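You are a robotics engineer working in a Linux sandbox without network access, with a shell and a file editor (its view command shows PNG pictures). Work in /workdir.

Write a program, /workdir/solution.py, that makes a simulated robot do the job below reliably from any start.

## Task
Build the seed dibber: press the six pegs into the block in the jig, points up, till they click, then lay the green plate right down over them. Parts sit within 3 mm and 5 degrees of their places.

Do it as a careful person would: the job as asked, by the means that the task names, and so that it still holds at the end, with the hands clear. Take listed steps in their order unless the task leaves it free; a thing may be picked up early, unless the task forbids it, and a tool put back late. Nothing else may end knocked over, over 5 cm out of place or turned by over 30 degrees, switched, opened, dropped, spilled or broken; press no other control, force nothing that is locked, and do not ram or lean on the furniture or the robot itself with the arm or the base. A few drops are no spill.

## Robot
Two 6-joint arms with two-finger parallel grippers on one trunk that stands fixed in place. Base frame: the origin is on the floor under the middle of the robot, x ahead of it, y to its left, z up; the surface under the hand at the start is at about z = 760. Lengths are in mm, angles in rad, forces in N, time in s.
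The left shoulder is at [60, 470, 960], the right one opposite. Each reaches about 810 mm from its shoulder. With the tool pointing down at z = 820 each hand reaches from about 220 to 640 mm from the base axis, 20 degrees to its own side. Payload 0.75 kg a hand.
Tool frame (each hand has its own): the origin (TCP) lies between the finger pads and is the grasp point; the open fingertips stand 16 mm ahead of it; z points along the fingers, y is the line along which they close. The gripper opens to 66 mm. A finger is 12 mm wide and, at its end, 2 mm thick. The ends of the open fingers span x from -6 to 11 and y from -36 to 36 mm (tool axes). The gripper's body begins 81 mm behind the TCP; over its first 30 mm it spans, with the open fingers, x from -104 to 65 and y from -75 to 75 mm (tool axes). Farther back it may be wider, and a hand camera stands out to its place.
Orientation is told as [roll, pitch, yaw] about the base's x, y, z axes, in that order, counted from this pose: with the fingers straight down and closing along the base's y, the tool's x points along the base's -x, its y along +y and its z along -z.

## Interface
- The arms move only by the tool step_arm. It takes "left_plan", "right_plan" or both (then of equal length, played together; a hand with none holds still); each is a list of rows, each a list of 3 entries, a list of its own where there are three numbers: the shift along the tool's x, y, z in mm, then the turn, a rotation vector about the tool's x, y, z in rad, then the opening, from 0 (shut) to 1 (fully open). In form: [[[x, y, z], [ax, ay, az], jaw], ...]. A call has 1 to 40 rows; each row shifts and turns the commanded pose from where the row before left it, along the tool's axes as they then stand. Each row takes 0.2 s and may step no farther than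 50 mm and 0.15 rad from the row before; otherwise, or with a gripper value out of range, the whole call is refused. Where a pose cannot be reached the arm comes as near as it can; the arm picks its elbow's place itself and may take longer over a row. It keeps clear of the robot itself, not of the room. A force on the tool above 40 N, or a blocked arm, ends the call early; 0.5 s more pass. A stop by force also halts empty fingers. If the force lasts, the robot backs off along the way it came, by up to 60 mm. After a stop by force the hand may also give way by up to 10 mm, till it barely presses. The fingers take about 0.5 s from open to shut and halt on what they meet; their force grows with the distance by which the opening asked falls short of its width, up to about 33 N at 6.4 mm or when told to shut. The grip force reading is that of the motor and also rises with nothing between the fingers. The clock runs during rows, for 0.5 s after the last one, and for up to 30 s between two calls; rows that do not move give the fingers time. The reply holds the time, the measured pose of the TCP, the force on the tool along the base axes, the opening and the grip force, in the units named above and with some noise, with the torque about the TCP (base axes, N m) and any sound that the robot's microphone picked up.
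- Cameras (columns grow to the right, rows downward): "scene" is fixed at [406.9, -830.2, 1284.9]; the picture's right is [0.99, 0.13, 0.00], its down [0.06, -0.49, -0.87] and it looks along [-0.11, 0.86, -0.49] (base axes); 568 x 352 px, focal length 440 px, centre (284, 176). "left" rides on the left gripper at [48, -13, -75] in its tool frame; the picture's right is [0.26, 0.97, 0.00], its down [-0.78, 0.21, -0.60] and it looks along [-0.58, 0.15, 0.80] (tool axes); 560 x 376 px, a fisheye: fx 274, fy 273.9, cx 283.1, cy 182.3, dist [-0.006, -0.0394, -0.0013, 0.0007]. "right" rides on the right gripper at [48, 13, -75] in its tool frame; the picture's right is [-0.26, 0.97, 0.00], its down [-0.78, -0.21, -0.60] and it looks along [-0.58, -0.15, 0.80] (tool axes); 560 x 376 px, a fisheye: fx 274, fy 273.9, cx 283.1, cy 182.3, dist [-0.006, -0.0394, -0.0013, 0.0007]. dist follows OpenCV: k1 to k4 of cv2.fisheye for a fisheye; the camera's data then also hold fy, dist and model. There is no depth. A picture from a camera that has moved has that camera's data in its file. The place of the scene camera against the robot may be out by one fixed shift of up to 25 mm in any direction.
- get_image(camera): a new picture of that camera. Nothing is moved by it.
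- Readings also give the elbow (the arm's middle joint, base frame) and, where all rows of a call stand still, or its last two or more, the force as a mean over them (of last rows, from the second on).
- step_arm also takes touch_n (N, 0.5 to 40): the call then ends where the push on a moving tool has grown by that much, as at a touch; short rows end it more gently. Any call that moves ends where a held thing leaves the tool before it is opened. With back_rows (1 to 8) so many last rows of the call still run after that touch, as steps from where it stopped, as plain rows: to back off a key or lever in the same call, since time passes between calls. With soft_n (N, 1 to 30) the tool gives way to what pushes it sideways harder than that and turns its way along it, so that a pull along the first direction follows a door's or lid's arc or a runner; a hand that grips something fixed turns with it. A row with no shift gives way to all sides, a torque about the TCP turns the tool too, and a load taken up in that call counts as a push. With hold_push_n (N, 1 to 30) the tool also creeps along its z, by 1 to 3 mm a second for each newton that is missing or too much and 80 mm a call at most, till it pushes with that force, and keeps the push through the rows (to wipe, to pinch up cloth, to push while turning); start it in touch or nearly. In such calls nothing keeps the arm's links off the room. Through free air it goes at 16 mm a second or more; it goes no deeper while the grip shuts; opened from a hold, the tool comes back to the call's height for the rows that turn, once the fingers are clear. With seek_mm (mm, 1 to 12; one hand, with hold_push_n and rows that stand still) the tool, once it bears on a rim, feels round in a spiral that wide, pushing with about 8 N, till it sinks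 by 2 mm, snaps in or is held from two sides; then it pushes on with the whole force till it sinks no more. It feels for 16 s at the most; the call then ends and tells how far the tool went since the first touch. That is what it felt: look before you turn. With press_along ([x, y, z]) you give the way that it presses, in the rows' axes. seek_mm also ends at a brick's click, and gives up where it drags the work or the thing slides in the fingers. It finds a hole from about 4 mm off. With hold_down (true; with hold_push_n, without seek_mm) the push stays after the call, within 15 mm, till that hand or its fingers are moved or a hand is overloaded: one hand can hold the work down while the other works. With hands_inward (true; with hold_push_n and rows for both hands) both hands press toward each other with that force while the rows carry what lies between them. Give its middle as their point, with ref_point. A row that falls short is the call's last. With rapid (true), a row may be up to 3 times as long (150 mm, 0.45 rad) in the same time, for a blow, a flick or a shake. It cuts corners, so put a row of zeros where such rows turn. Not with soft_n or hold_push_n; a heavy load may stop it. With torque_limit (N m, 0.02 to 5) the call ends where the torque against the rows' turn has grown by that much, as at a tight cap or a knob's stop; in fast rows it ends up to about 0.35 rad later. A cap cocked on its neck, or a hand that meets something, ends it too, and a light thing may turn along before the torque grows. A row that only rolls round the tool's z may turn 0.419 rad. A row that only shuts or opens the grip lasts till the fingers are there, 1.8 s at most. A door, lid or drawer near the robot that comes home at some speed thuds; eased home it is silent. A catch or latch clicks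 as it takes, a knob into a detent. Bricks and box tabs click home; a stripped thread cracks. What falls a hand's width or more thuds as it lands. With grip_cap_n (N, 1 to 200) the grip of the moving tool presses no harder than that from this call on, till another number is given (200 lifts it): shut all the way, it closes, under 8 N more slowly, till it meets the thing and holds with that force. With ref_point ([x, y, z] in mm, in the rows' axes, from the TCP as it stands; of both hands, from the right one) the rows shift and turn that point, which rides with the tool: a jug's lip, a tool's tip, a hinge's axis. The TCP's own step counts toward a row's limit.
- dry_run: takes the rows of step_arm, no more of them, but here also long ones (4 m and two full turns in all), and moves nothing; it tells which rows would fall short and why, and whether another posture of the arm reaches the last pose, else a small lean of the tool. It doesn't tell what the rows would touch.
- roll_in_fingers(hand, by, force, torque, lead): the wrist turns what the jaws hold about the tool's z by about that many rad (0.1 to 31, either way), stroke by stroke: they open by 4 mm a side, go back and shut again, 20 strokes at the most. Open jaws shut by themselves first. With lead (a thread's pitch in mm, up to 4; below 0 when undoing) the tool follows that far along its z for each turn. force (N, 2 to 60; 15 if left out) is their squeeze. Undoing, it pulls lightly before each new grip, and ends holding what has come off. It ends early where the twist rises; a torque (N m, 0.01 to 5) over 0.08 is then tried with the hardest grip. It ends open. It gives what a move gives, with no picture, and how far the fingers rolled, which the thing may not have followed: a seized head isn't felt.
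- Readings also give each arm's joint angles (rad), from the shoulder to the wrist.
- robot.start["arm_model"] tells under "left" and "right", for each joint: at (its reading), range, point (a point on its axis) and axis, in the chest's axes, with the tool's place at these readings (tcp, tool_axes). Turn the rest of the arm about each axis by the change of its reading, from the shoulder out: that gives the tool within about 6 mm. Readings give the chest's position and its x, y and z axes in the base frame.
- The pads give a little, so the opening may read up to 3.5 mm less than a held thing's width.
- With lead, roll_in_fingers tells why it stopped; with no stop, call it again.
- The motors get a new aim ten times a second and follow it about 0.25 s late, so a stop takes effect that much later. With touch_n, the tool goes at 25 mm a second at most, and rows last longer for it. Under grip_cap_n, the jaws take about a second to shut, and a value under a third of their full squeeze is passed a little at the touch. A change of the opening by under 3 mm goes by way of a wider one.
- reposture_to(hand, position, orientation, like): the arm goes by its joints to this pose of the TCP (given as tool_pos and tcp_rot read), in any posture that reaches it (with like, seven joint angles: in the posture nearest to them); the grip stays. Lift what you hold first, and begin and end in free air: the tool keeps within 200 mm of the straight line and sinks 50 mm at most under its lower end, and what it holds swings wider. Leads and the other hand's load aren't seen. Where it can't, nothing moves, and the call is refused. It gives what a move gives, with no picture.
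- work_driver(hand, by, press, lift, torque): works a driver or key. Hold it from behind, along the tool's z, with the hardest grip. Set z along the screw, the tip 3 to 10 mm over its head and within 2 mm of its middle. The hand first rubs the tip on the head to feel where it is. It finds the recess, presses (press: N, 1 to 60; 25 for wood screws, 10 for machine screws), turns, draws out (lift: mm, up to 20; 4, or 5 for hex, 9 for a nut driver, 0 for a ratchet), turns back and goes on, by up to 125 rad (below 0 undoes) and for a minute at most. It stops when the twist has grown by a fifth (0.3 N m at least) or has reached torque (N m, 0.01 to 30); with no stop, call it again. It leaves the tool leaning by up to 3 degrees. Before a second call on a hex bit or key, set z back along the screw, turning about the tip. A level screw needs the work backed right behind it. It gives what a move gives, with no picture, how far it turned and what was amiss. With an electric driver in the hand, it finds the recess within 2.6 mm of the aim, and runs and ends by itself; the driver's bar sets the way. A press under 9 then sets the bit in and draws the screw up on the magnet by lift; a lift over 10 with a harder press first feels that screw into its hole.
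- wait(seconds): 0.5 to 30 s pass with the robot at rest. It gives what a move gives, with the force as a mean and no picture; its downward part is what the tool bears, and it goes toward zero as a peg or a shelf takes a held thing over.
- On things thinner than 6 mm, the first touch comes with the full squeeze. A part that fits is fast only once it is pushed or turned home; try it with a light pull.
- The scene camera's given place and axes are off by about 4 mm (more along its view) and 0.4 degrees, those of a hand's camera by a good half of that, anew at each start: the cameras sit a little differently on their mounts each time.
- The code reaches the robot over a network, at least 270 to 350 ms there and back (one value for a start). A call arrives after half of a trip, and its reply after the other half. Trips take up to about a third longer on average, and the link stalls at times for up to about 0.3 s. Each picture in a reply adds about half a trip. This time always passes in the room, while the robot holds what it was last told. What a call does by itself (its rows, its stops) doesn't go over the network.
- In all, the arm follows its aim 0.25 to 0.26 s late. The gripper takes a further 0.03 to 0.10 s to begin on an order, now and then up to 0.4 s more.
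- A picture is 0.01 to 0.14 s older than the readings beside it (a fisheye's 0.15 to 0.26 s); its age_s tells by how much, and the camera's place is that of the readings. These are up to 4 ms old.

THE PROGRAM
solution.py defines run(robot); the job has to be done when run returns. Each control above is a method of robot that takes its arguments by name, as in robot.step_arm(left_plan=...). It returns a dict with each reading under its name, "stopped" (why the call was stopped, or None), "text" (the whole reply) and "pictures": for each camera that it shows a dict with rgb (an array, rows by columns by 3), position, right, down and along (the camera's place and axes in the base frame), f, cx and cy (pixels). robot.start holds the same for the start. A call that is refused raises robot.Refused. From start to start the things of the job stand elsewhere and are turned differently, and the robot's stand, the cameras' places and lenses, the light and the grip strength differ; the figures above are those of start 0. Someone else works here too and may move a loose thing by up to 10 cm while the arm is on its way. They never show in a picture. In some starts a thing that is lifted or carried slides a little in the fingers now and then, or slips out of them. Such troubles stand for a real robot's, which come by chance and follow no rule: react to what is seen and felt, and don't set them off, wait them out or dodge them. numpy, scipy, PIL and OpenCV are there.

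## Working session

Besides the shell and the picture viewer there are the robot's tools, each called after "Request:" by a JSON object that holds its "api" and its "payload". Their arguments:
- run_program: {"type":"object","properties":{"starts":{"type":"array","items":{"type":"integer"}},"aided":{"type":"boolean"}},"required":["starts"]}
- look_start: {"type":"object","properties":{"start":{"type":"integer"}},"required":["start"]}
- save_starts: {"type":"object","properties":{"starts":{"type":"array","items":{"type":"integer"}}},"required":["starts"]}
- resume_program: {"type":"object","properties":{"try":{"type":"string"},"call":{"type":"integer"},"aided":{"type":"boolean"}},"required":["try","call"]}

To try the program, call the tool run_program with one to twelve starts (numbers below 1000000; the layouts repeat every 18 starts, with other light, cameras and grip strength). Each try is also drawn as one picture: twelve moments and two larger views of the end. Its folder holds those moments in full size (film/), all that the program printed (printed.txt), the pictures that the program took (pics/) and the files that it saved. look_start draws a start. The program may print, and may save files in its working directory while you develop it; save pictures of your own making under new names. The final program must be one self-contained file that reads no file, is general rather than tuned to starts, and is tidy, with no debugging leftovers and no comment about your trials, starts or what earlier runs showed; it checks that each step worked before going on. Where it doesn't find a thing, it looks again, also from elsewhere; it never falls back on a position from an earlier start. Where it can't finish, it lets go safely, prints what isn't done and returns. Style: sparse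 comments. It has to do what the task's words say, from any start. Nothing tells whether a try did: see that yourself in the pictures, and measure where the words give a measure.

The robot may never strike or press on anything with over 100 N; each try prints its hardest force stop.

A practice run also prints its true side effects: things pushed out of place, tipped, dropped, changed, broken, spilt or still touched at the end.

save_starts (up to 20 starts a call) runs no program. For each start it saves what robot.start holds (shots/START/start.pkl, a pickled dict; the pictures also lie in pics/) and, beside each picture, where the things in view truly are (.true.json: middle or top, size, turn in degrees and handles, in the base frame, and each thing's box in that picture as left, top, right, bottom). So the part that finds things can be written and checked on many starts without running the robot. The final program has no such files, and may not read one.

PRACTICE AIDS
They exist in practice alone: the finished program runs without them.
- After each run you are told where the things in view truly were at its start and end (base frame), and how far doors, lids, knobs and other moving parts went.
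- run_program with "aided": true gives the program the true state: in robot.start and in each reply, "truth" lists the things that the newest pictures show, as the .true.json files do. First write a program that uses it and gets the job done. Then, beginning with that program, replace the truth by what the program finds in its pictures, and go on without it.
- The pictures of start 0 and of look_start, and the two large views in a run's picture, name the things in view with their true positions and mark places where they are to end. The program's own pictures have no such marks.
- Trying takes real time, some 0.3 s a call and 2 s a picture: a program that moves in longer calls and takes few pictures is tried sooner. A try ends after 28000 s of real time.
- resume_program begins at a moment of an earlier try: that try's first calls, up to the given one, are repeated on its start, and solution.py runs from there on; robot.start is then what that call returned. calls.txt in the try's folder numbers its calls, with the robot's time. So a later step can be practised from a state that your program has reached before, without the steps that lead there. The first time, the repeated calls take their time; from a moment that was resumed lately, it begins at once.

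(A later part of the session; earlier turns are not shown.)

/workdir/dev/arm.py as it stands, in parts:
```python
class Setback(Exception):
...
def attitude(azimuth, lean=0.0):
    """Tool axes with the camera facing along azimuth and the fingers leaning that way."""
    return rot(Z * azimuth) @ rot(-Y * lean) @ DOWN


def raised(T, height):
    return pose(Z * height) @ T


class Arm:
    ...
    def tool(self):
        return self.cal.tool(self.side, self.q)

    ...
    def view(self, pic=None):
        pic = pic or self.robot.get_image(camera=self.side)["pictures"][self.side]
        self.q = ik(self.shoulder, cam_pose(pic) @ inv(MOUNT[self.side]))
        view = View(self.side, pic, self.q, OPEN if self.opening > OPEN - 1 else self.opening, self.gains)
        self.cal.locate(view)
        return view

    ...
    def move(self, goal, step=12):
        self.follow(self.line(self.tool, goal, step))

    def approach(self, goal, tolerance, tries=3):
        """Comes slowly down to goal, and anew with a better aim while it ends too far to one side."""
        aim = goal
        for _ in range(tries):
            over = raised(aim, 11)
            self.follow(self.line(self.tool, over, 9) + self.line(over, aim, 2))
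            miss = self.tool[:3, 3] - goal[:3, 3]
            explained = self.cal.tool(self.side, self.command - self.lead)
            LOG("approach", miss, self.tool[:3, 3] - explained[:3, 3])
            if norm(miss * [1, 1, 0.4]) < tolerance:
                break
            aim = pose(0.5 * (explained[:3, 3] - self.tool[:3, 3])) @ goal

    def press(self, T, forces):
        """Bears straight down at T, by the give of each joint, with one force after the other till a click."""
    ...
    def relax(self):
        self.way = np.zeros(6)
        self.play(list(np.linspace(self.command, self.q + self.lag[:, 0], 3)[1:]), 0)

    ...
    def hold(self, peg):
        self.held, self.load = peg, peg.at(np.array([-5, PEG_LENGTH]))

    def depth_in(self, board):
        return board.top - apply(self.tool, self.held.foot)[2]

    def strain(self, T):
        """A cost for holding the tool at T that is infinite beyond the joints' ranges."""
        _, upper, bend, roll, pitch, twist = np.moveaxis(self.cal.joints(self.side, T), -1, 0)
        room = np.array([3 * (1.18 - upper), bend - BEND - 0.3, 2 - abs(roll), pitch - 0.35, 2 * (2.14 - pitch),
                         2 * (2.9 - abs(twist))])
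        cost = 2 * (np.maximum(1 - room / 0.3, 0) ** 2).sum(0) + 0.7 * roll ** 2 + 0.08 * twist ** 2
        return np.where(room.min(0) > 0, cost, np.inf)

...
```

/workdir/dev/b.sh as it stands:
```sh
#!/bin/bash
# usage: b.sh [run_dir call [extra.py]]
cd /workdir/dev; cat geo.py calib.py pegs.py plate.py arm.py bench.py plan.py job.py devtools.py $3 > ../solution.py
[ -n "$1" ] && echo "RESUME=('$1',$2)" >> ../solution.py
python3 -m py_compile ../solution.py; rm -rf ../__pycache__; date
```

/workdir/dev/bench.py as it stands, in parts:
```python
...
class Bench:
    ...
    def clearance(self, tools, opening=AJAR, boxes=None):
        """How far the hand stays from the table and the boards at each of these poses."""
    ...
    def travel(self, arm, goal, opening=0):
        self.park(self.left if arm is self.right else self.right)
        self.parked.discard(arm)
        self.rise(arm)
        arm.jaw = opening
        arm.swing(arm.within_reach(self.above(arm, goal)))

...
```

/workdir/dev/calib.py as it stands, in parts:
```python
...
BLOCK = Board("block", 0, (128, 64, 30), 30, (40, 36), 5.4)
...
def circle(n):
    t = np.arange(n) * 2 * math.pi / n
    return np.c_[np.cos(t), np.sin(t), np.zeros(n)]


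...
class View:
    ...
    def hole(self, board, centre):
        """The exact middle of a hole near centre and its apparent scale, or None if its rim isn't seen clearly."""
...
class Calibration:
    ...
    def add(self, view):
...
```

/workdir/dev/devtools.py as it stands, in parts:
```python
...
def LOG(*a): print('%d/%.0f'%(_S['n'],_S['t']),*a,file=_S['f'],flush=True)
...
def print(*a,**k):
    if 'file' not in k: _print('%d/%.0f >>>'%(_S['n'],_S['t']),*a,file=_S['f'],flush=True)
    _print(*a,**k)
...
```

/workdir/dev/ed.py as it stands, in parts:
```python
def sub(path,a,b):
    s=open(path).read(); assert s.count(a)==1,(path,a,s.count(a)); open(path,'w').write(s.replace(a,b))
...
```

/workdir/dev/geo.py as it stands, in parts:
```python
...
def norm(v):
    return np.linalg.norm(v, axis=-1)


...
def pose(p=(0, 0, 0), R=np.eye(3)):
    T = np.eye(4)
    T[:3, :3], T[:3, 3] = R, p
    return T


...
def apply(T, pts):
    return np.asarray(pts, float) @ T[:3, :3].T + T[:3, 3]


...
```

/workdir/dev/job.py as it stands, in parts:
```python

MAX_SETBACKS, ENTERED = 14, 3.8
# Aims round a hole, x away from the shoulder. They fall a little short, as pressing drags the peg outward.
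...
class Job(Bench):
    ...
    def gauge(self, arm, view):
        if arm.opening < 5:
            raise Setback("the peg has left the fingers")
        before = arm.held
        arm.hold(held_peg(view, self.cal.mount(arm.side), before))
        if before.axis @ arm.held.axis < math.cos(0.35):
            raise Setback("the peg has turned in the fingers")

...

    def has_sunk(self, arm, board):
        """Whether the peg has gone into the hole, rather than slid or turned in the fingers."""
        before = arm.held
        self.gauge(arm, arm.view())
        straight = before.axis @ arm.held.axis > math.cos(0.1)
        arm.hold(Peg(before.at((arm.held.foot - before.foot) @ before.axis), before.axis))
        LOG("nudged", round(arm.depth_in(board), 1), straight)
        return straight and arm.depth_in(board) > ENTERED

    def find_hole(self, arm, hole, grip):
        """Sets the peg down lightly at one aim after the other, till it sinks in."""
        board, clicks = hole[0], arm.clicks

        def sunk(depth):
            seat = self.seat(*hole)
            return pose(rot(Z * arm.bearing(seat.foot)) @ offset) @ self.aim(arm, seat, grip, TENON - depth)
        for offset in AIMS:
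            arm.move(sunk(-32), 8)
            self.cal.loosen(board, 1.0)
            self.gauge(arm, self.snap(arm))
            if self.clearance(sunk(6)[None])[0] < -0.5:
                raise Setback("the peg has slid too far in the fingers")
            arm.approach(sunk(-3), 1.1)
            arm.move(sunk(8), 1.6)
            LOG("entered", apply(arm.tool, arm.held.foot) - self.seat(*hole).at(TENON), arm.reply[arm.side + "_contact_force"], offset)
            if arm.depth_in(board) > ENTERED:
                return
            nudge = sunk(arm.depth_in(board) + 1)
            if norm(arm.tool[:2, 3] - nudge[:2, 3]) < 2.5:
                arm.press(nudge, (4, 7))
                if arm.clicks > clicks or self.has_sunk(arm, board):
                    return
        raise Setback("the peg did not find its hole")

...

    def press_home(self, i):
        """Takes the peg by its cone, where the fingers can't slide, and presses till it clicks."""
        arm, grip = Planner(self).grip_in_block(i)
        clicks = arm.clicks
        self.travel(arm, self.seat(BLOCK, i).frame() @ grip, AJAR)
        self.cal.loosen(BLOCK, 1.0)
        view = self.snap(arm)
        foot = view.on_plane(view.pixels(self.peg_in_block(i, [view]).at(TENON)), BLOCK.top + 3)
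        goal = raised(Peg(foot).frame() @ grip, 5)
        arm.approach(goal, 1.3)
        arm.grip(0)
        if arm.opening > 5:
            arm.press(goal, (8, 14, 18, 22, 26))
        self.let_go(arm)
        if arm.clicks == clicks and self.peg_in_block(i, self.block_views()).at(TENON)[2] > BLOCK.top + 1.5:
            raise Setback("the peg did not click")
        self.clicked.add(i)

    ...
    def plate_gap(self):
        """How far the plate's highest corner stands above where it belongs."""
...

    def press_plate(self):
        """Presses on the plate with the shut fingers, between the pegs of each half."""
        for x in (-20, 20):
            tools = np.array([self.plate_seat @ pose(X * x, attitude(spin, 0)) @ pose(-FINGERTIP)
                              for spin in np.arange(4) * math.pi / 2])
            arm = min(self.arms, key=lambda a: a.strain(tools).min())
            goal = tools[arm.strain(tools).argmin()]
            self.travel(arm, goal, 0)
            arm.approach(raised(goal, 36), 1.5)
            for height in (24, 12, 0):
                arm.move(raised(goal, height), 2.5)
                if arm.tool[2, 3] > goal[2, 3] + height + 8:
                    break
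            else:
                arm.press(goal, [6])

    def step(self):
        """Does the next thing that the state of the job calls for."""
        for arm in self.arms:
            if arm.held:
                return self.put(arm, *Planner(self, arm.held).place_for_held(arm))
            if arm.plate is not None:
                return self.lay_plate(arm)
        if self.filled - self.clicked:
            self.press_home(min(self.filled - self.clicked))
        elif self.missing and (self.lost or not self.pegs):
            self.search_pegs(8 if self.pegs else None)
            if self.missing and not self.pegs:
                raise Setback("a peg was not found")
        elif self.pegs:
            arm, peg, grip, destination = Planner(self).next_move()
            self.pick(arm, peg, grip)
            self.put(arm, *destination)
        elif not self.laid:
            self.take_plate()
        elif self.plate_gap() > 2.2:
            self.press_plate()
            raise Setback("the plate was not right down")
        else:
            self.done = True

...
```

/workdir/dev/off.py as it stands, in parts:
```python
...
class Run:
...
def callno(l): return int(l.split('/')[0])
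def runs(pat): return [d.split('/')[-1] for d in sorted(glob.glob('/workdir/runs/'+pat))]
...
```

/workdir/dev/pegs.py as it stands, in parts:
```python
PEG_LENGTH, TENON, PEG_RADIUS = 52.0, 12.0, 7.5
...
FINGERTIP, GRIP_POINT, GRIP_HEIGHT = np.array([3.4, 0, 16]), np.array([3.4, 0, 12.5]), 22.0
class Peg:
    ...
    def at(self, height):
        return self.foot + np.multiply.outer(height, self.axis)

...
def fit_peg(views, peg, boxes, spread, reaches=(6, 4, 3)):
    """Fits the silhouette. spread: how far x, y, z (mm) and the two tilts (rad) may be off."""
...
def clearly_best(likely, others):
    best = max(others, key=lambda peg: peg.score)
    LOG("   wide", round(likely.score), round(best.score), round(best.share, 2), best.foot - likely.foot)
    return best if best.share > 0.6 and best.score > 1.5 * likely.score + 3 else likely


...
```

View /workdir/pics/m1.png

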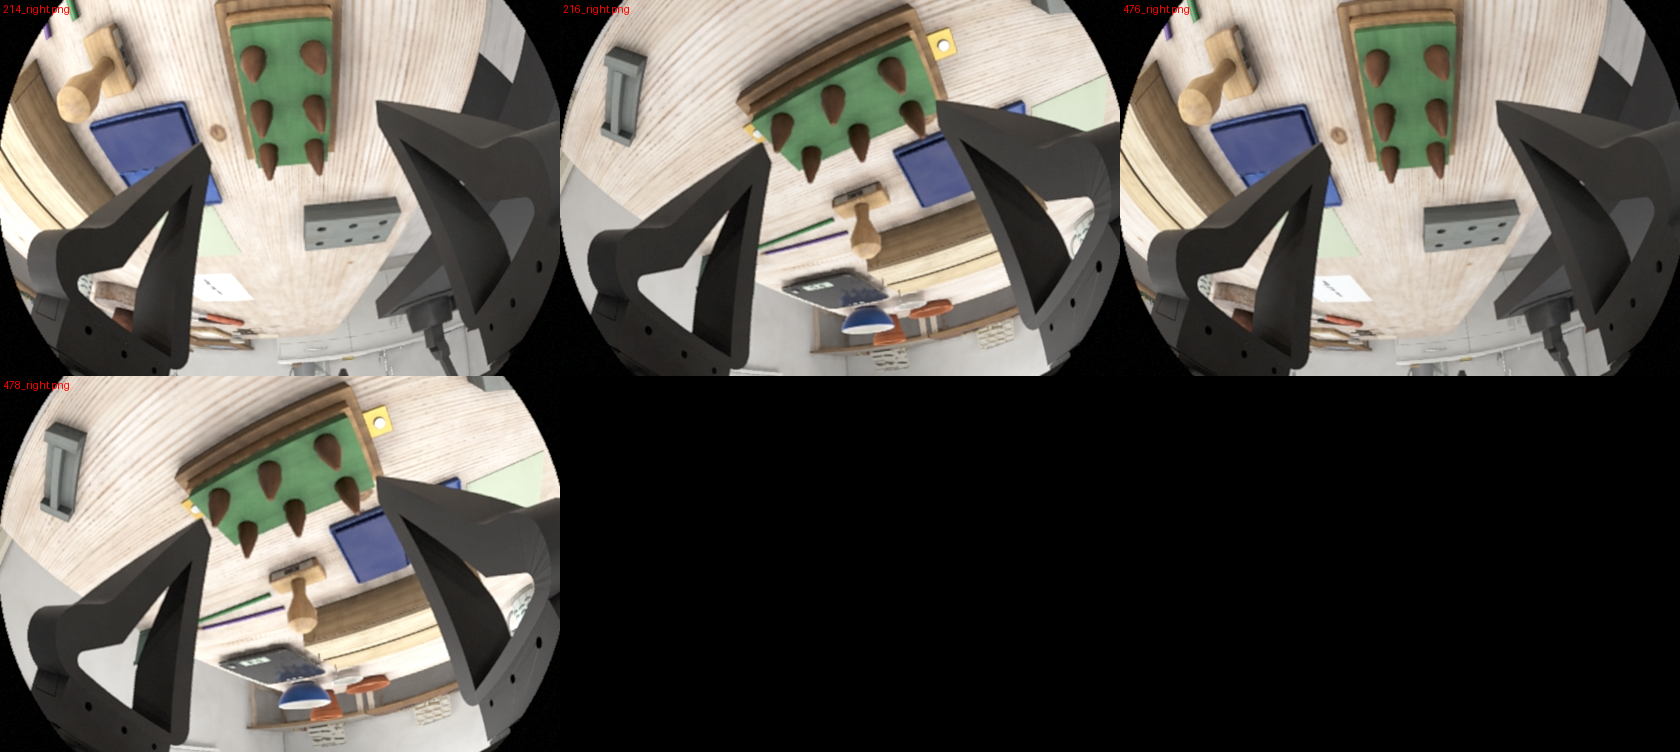

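```bash
cd /workdir/dev; mkdir -p old4; cp geo.py calib.py pegs.py plate.py arm.py bench.py plan.py job.py devtools.py old4/
cat > e20.py <<'EOF'
exec(open('ed.py').read())
sub('job.py','MAX_SETBACKS, ENTERED = 14, 3.8','MAX_SETBACKS, ENTERED, FLUSH = 14, 3.8, 2.2')
s=open('job.py').read()
a=s.index('    def has_sunk'); b=s.index('    def find_hole')
s=s[:a]+'''    def check_hold(self, arm):
        """Like gauge, but keeps the peg's place in the fingers, which can't be seen well in a hole."""
        held = arm.held
        self.gauge(arm, arm.view())
        arm.hold(held)

'''+s[b:]
a=s.index('            if self.clearance(sunk(6)'); b=s.index('    def press_home')
s=s[:a]+'''            if self.clearance(sunk(6)[None])[0] < -0.5 or np.isinf(arm.strain(sunk(6))):
                raise Setback("the peg has moved too far in the fingers")
            arm.approach(sunk(-3), 1.1)
            arm.move(sunk(8), 1.6)
            LOG("entered", apply(arm.tool, arm.held.foot) - self.seat(*hole).at(TENON), arm.reply[arm.side + "_contact_force"], offset)
            if arm.depth_in(board) > ENTERED:
                return
            nudge = sunk(arm.depth_in(board) + 1)
            if norm(arm.tool[:2, 3] - nudge[:2, 3]) < 2.5:
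                arm.press(nudge, (4, 7))
                LOG("nudged", round(arm.depth_in(board), 1))
                if arm.clicks > clicks:
                    return
                if arm.depth_in(board) > ENTERED - 0.8:
                    return self.check_hold(arm)
        raise Setback("the peg did not find its hole")

    def insert(self, arm, hole, grip):
        """A peg that has entered is never drawn back, for it may lift the block; press_home sees to it."""
        (board, i), clicks = hole, arm.clicks
        self.find_hole(arm, hole, grip)
        if board is BLOCK:
            if arm.clicks == clicks:
                found = Peg(np.r_[apply(arm.tool, arm.held.foot)[:2], BLOCK.top - 8.5])
                arm.press(self.aim(arm, found, grip), (6, 12, 16, 17))
            if arm.clicks > clicks:
                self.clicked.add(i)
            else:
                arm.relax()
                self.check_hold(arm)
            self.filled.add(i)

    def peg_in_block(self, i, views):
        seat = self.seat(BLOCK, i)

        def fit(height, lean):
            return fit_peg(views, Peg(seat.at(height), Z + lean), self.boxes, (1.5, 1.5, 3, 0.03, 0.03), (9, 5, 3))
        peg = fit(2, 0)
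        if peg.share < 0.6:
            peg = clearly_best(peg, (fit(height, lean) for height in (5, TENON) for lean in [0, *0.12 * circle(6)]))
        LOG("measure", i, peg.foot - seat.foot, peg.axis * 57.3, peg.support, peg.share)
        if peg.support < 12 or peg.share < 0.3 or peg.foot[2] > BLOCK.top - 2:
            self.filled.remove(i)
            self.lost.append(seat.foot)
            raise Setback("the peg is not in its hole")
        return peg

'''+s[b:]
a=s.index('    def press_plate'); b=s.index('    def step(')
s=s[:a]+'''    def press_plate(self, x):
        """Presses on the plate between the pegs with the shut fingers, and tells how far too high they stay."""
        tools = np.array([self.plate_seat @ pose(X * x, attitude(spin, 0)) @ pose(-FINGERTIP)
                          for spin in np.arange(4) * math.pi / 2])
        arm = min(self.arms, key=lambda a: a.strain(tools).min())
        goal = tools[arm.strain(tools).argmin()]
        self.travel(arm, goal, 0)
        arm.approach(raised(goal, 36), 1.5)
        for height in (24, 12, 0):
            arm.move(raised(goal, height), 2.5)
            if arm.tool[2, 3] > goal[2, 3] + height + 8:
                break
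        else:
            arm.press(goal, [6])
        return arm.tool[2, 3] - goal[2, 3]

'''+s[b:]
s=s.replace('''        elif self.plate_gap() > 2.2:
            self.press_plate()
            raise Setback("the plate was not right down")''','''        elif self.plate_gap() > FLUSH and max(self.press_plate(x) for x in (-20, 20)) > FLUSH:
            raise Setback("the plate is not right down")''')
open('job.py','w').write(s)
sub('arm.py','''                break
            aim = pose(0.5''','''                break
            if norm(miss) > 13:
                raise Setback("the %s hand is held up" % self.side)
            aim = pose(0.5''')
EOF
python3 e20.py; grep -h " measure " ../runs/0{17,18,19,20,21,22,23,24,25,26,27,28}_*/log.txt | cut -c1-100
```

```text
51/115 measure 1 [-1.2 -0.6  1.3] [-0.8 -1.4 57.3] 32 0.6153846153846154
68/149 measure 1 [0.2 0.1 2.9] [-3.  -1.8 57.2] 53 0.9814814814814815
136/292 measure 4 [0.1 0.4 1.7] [-3.2  3.  57.1] 38 0.7307692307692307
68/141 measure 0 [0.2 0.3 1.7] [ 0.  -3.3 57.2] 44 0.8461538461538461
101/199 measure 1 [ 0.6  0.1 -0.2] [-2.7 -3.1 57.2] 44 0.9565217391304348
137/295 measure 1 [0.  0.1 6.9] [-1.5  3.8 57.2] 39 0.7647058823529411
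172/384 measure 0 [-0.1  2.2  1.4] [-0.   0.5 57.3] 6 0.12
294/678 measure 0 [ 0.1 -0.1  2.1] [-0.1  0.  57.3] 1 0.022222222222222223
62/152 measure 3 [-0.6 -0.  -0.7] [ 0.8 -2.5 57.2] 31 0.775
211/496 measure 0 [ 0.6 -0.5  1.8] [-2.   4.1 57.1] 44 0.8461538461538461
165/353 measure 5 [0. 0. 2.] [ 0.   0.  57.3] 0 0.0
47/105 measure 1 [-0.5  0.4  0.5] [-2.3 -2.7 57.2] 33 0.6346153846153846
75/155 measure 0 [-0.3 -0.2  0.2] [-1.3 -1.5 57.3] 29 0.5576923076923077
105/211 measure 5 [-0.2 -0.2  2.1] [-1.9 -2.6 57.2] 36 0.6792452830188679
133/263 measure 3 [-0.1 -0.6  1.7] [-1.2 -2.7 57.2] 35 0.660377358490566
162/320 measure 2 [ 0.5 -0.3  1.2] [-0.6 -0.3 57.3] 38 0.7307692307692307
84/177 measure 5 [0.2 0.1 0.6] [-1.3 -2.3 57.2] 44 0.8461538461538461
123/258 measure 1 [-0.1 -0.5  2.3] [-1.3  3.6 57.2] 43 0.8431372549019608
154/325 measure 0 [ 0.6 -0.   1.5] [-2.6  4.1 57.1] 54 1.0
63/146 measure 2 [-0.   0.   0.2] [-2.6 -2.4 57.2] 38 0.7450980392156863
97/209 measure 1 [0.4 0.3 1.8] [-3.5 -2.3 57.1] 44 0.8461538461538461
128/268 measure 0 [ 0.2 -0.2  0.1] [-1.8  0.2 57.3] 41 0.82
188/392 measure 4 [0.3 0.2 3.2] [-1.1  0.3 57.3] 45 0.8823529411764706
224/469 measure 5 [0.4 0.2 0.5] [-1.8  3.5 57.2] 46 0.9787234042553191
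48/111 measure 0 [-0.2 -0.4 -0.3] [-1.5 -1.3 57.3] 38 0.9743589743589743
83/185 measure 2 [ 0.1 -0.1  1.7] [-2.7  3.4 57.1] 43 0.8269230769230769
116/256 measure 4 [ 0.2 -0.2  3.1] [-2.4  3.3 57.2] 50 0.9615384615384616
123/269 measure 1 [-0.2  0.1  2.8] [-1.6  3.7 57.2] 32 0.6274509803921569
87/186 measure 1 [-0.2  0.1 -0.2] [-2.7 -2.7 57.2] 41 1.0
121/259 measure 4 [0.2 0.3 3.9] [-3.2  4.9 57. ] 44 0.8627450980392157
156/336 measure 3 [-0.1 -0.   2.2] [-2.1  2.6 57.2] 48 0.9230769230769231
59/136 measure 2 [0.7 0.  0.1] [-4.  -1.8 57.1] 44 0.8979591836734694
91/196 measure 1 [0.6 0.  0.8] [-3.9 -4.1 57. ] 43 0.86
124/258 measure 0 [ 0.1 -0.3 -0.7] [-1.1 -0.7 57.3] 39 0.7647058823529411
179/373 measure 4 [-0.5 -0.1  2.7] [-1.4  3.5 57.2] 35 0.6862745098039216
143/292 measure 2 [-1.1 -0.1  2.8] [-1.5  4.8 57.1] 47 0.8867924528301887
180/368 measure 0 [-0.7 -0.6  1.1] [-1.5  3.8 57.2] 45 0.8653846153846154
113/236 measure 1 [-0.6  1.8  3.5] [-0.7  0.9 57.3] 10 0.2222222222222222
124/259 measure 1 [-0.1  1.8  2.4] [-1.2  0.3 57.3] 12 0.2608695652173913
130/272 measure 1 [-0.4  0.4  7.6] [-2.9  3.4 57.1] 41 0.803921568627451
48/112 measure 5 [0.1 0.1 1.9] [-1.5 -3.  57.2] 48 0.9056603773584906
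102/223 measure 2 [ 0.1 -0.1  4. ] [-2.   4.  57.1] 52 1.0
133/289 measure 1 [-0.1  0.1  4.2] [-2.9  2.8 57.2] 45 0.8823529411764706
162/342 measure 4 [0.  1.1 0.9] [-3.1 -2.  57.2] 48 0.9411764705882353
193/409 measure 0 [0.2 0.  3.3] [-2.   1.9 57.2] 48 0.9411764705882353
107/225 measure 2 [1.3 0.4 5. ] [ 1.3  3.1 57.2] 48 0.9411764705882353
146/317 measure 1 [-0.8  1.3 -1.1] [-0.2  2.2 57.3] 27 0.7941176470588235grep: ../runs/024_*/log.txt: No such file or directory
grep: ../runs/025_*/log.txt: No such file or directory
grep: ../runs/026_*/log.txt: No such file or directory
```

```bash
cd /workdir/dev; sed -i 's/(1.5, 1.5, 3, 0.03, 0.03)/(1.5, 1.5, 3, 0.02, 0.02)/' job.py
cat > t34.py <<'EOF'
exec(open('off.py').read())
exec(open('job.py').read())
for r in runs('028_start44')+runs('027*')+runs('023*'):
    R=Run(r)
    for l in R.log:
        if ' measure ' in l:
            n=callno(l); i=int(l.split()[2])
            if n not in R.m: continue
            v=R.view(n,28); J=Job.__new__(Job); J.cal=R.cal; J.rest=J.plate=None; J.filled={i}; J.lost=[]
            print(r,l[:90]); t=time.time()
            try: J.peg_in_block(i,[v])
            except Setback as e: print(e)
EOF
export OMP_NUM_THREADS=1; python3 t34.py | cut -c1-120 | head -40
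```

```text
028_start44 113/236 measure 1 [-0.6  1.8  3.5] [-0.7  0.9 57.3] 10 0.2222222222222222
   wide 2 34 0.81 [ 1.4 -1.5  0.4]
measure 1 [0.1 0.1 5.4] [-4.1  7.2 56.7] 42 0.8076923076923077
028_start44 124/259 measure 1 [-0.1  1.8  2.4] [-1.2  0.3 57.3] 12 0.2608695652173913
   wide 3 20 0.62 [-0.5 -1.9  4.4]
measure 1 [-0.6 -0.2  7.3] [-2.9  7.2 56.8] 32 0.6153846153846154
028_start44 130/272 measure 1 [-0.4  0.4  7.6] [-2.9  3.4 57.1] 41 0.803921568627451
measure 1 [-0.4  0.7  7.8] [-3.1  3.6 57.1] 43 0.8431372549019608
027_start1023 63/146 measure 2 [-0.   0.   0.2] [-2.6 -2.4 57.2] 38 0.7450980392156863
measure 2 [-2.7 -1.4  0.2] [-1.1 -1.7 57.3] 28 0.7368421052631579
027_start1023 97/209 measure 1 [0.4 0.3 1.8] [-3.5 -2.3 57.1] 44 0.8461538461538461
measure 1 [-0.1  1.5  1.5] [-3.4 -2.2 57.2] 44 0.8461538461538461
027_start1023 128/268 measure 0 [ 0.2 -0.2  0.1] [-1.8  0.2 57.3] 41 0.82
measure 0 [ 0.4 -1.2 -0.3] [-1.8  0.4 57.3] 42 0.8235294117647058
027_start1023 188/392 measure 4 [0.3 0.2 3.2] [-1.1  0.3 57.3] 45 0.8823529411764706
measure 4 [0.3 0.1 3.2] [-1.1  0.3 57.3] 45 0.8823529411764706
027_start1023 224/469 measure 5 [0.4 0.2 0.5] [-1.8  3.5 57.2] 46 0.9787234042553191
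measure 5 [0.4 0.3 0.6] [-1.8  3.5 57.2] 46 0.9787234042553191
027_start1035 48/111 measure 0 [-0.2 -0.4 -0.3] [-1.5 -1.3 57.3] 38 0.9743589743589743
measure 0 [-0.2 -0.1 -0. ] [-1.7 -1.4 57.3] 40 0.975609756097561
027_start1035 83/185 measure 2 [ 0.1 -0.1  1.7] [-2.7  3.4 57.1] 43 0.8269230769230769
measure 2 [-0.8  1.3  2.5] [-1.2  3.5 57.2] 36 0.6923076923076923
027_start1035 116/256 measure 4 [ 0.2 -0.2  3.1] [-2.4  3.3 57.2] 50 0.9615384615384616
measure 4 [-0.5 -0.2  3.1] [-2.5  3.2 57.2] 49 0.9607843137254902
027_start1037 123/269 measure 1 [-0.2  0.1  2.8] [-1.6  3.7 57.2] 32 0.6274509803921569
   wide 18 27 0.72 [ 0.9 -0.1 -1.6]
measure 1 [-0.5  1.1  3.1] [-1.4  3.7 57.2] 31 0.5961538461538461
027_start1054 87/186 measure 1 [-0.2  0.1 -0.2] [-2.7 -2.7 57.2] 41 1.0
measure 1 [-0.3  0.3 -0.2] [-2.7 -2.8 57.2] 43 1.0
027_start1054 121/259 measure 4 [0.2 0.3 3.9] [-3.2  4.9 57. ] 44 0.8627450980392157
measure 4 [1.2 0.2 4.1] [-3.2  4.9 57. ] 44 0.8461538461538461
027_start1054 156/336 measure 3 [-0.1 -0.   2.2] [-2.1  2.6 57.2] 48 0.9230769230769231
measure 3 [-0.2 -0.4  2.2] [-2.1  2.6 57.2] 48 0.9230769230769231
023_start32 47/105 measure 1 [-0.5  0.4  0.5] [-2.3 -2.7 57.2] 33 0.6346153846153846
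measure 1 [-0.9  1.   0.6] [-2.2 -2.7 57.2] 35 0.7
023_start32 75/155 measure 0 [-0.3 -0.2  0.2] [-1.3 -1.5 57.3] 29 0.5576923076923077
   wide 17 18 0.57 [0.8 0.5 0.2]
measure 0 [-0.1  0.   0.5] [-1.3 -1.5 57.3] 30 0.5769230769230769
023_start32 105/211 measure 5 [-0.2 -0.2  2.1] [-1.9 -2.6 57.2] 36 0.6792452830188679
measure 5 [ 0.8 -0.1  2.5] [-2.  -2.6 57.2] 35 0.660377358490566
```

```bash
cd /workdir/dev; tail -75 ../runs/028_start46/log.txt | grep -v "^  File\|^    \|/[0-9]* $" | cut -c1-260 | tail -50
```

```text
102/215    held [11.   0.2 32. ] -> [-2.5 -0.1 -0.7] [ 8.  -0.  -2.2] 23 29
102/215 nudged 5.1 False
104/218    wide 6 19 0.72 [-4.  -0.3 -0. ]
104/218    held [10.5  0.2 30.7] -> [-2.3 -0.1  1.2] [ 8.4 -0.  -2.3] 17 25
105/222 approach [-0.9 11.8  1.5] [ 4.4  2.6 -0.2]
106/224 approach [-2.2 13.8  1.3] [3.7 9.7 1.2]
107/227 approach [-3.8 18.7  1.9] [11.4  4.4 22.6]
108/231 entered [-4.3 13.8  4.7] [-1.4, 4.5, 1.6] [ 0.5 -1.6 -0. ]
110/233    wide 14 31 0.94 [-0.3  0.2  1.6]
110/233    held [ 8.1  0.  31.9] -> [-8.   0.   0.6] [16.2 -0.2 -0.8] 9 21
111/237 approach [-42.   62.3 -24. ] [-1.5  2.5 -4.6]
112/241 approach [-44.7  63.2 -18.9] [-15.6  22.  -13.7]
113/246 approach [-54.5  78.   -8.9] [-18.8  27.2  -7. ]
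115/260 entered [-57.7  87.  -28.3] [-5.6, 7.9, 0.4] [ 0.5  1.6 -0. ]
116/261 said ['left hand out of reach, approached as far as the arm can: row 2 (row 2: joint 2 at its end (1 is at the shoulder); short by 29.0 mm and 0.122 rad)']
117/261    wide 1 24 0.79 [-19.3   1.5 -20.3]
117/261    held [ 0.1  0.1 32.5] -> [-21.1   0.3 -20.3] [51.5  0.1 48.3] 5 6
117/261 >>> Setback: the peg has turned in the fingers
118/263 --- checkpoint [0, 1, 2] [0, 1, 2]
118/263 >>> Setback: a peg is out of reach
119/265 --- checkpoint [0, 1, 2] [0, 1, 2]
119/265 >>> Setback: a peg is out of reach
120/267 --- checkpoint [0, 1, 2] [0, 1, 2]
120/267 >>> Setback: a peg is out of reach
121/269 --- checkpoint [0, 1, 2] [0, 1, 2]
121/269 >>> Setback: a peg is out of reach
122/271 --- checkpoint [0, 1, 2] [0, 1, 2]
122/271 >>> Setback: a peg is out of reach
123/273 --- checkpoint [0, 1, 2] [0, 1, 2]
123/273 >>> Setback: a peg is out of reach
124/275 --- checkpoint [0, 1, 2] [0, 1, 2]
124/275 >>> Setback: a peg is out of reach
125/277 --- checkpoint [0, 1, 2] [0, 1, 2]
125/277 >>> Setback: a peg is out of reach
126/279 --- checkpoint [0, 1, 2] [0, 1, 2]
126/279 >>> Setback: a peg is out of reach
127/281 --- checkpoint [0, 1, 2] [0, 1, 2]
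127/281 >>> Setback: a peg is out of reach
128/283 --- checkpoint [0, 1, 2] [0, 1, 2]
128/283 >>> Setback: a peg is out of reach
129/285 --- checkpoint [0, 1, 2] [0, 1, 2]
129/285 >>> Setback: a peg is out of reach
130/287 --- checkpoint [0, 1, 2] [0, 1, 2]
130/287 >>> Setback: a peg is out of reach
132/290 said ['left hand out of reach, approached as far as the arm can: row 1 (row 1: joint 2 at its end (1 is at the shoulder); short by 9.0 mm and 0.052 rad)']
132/290 >>> Setback: the left arm was stopped: out of reach
133/291 said ['left hand out of reach, approached as far as the arm can: row 1 (row 1: joint 2 at its end (1 is at the shoulder); short by 17.0 mm and 0.087 rad)']
135/293 said ['left hand out of reach, approached as far as the arm can: row 1 (row 1: joint 2 at its end (1 is at the shoulder); short by 8.0 mm and 0.052 rad)']
135/293 >>> Setback: the left arm was stopped: out of reach
135/293 >>> Not done: 3 peg(s) not in the block; the plate is not laid
```

```bash
cd /workdir/dev; ./b.sh
```

```text
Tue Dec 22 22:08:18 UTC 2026
```

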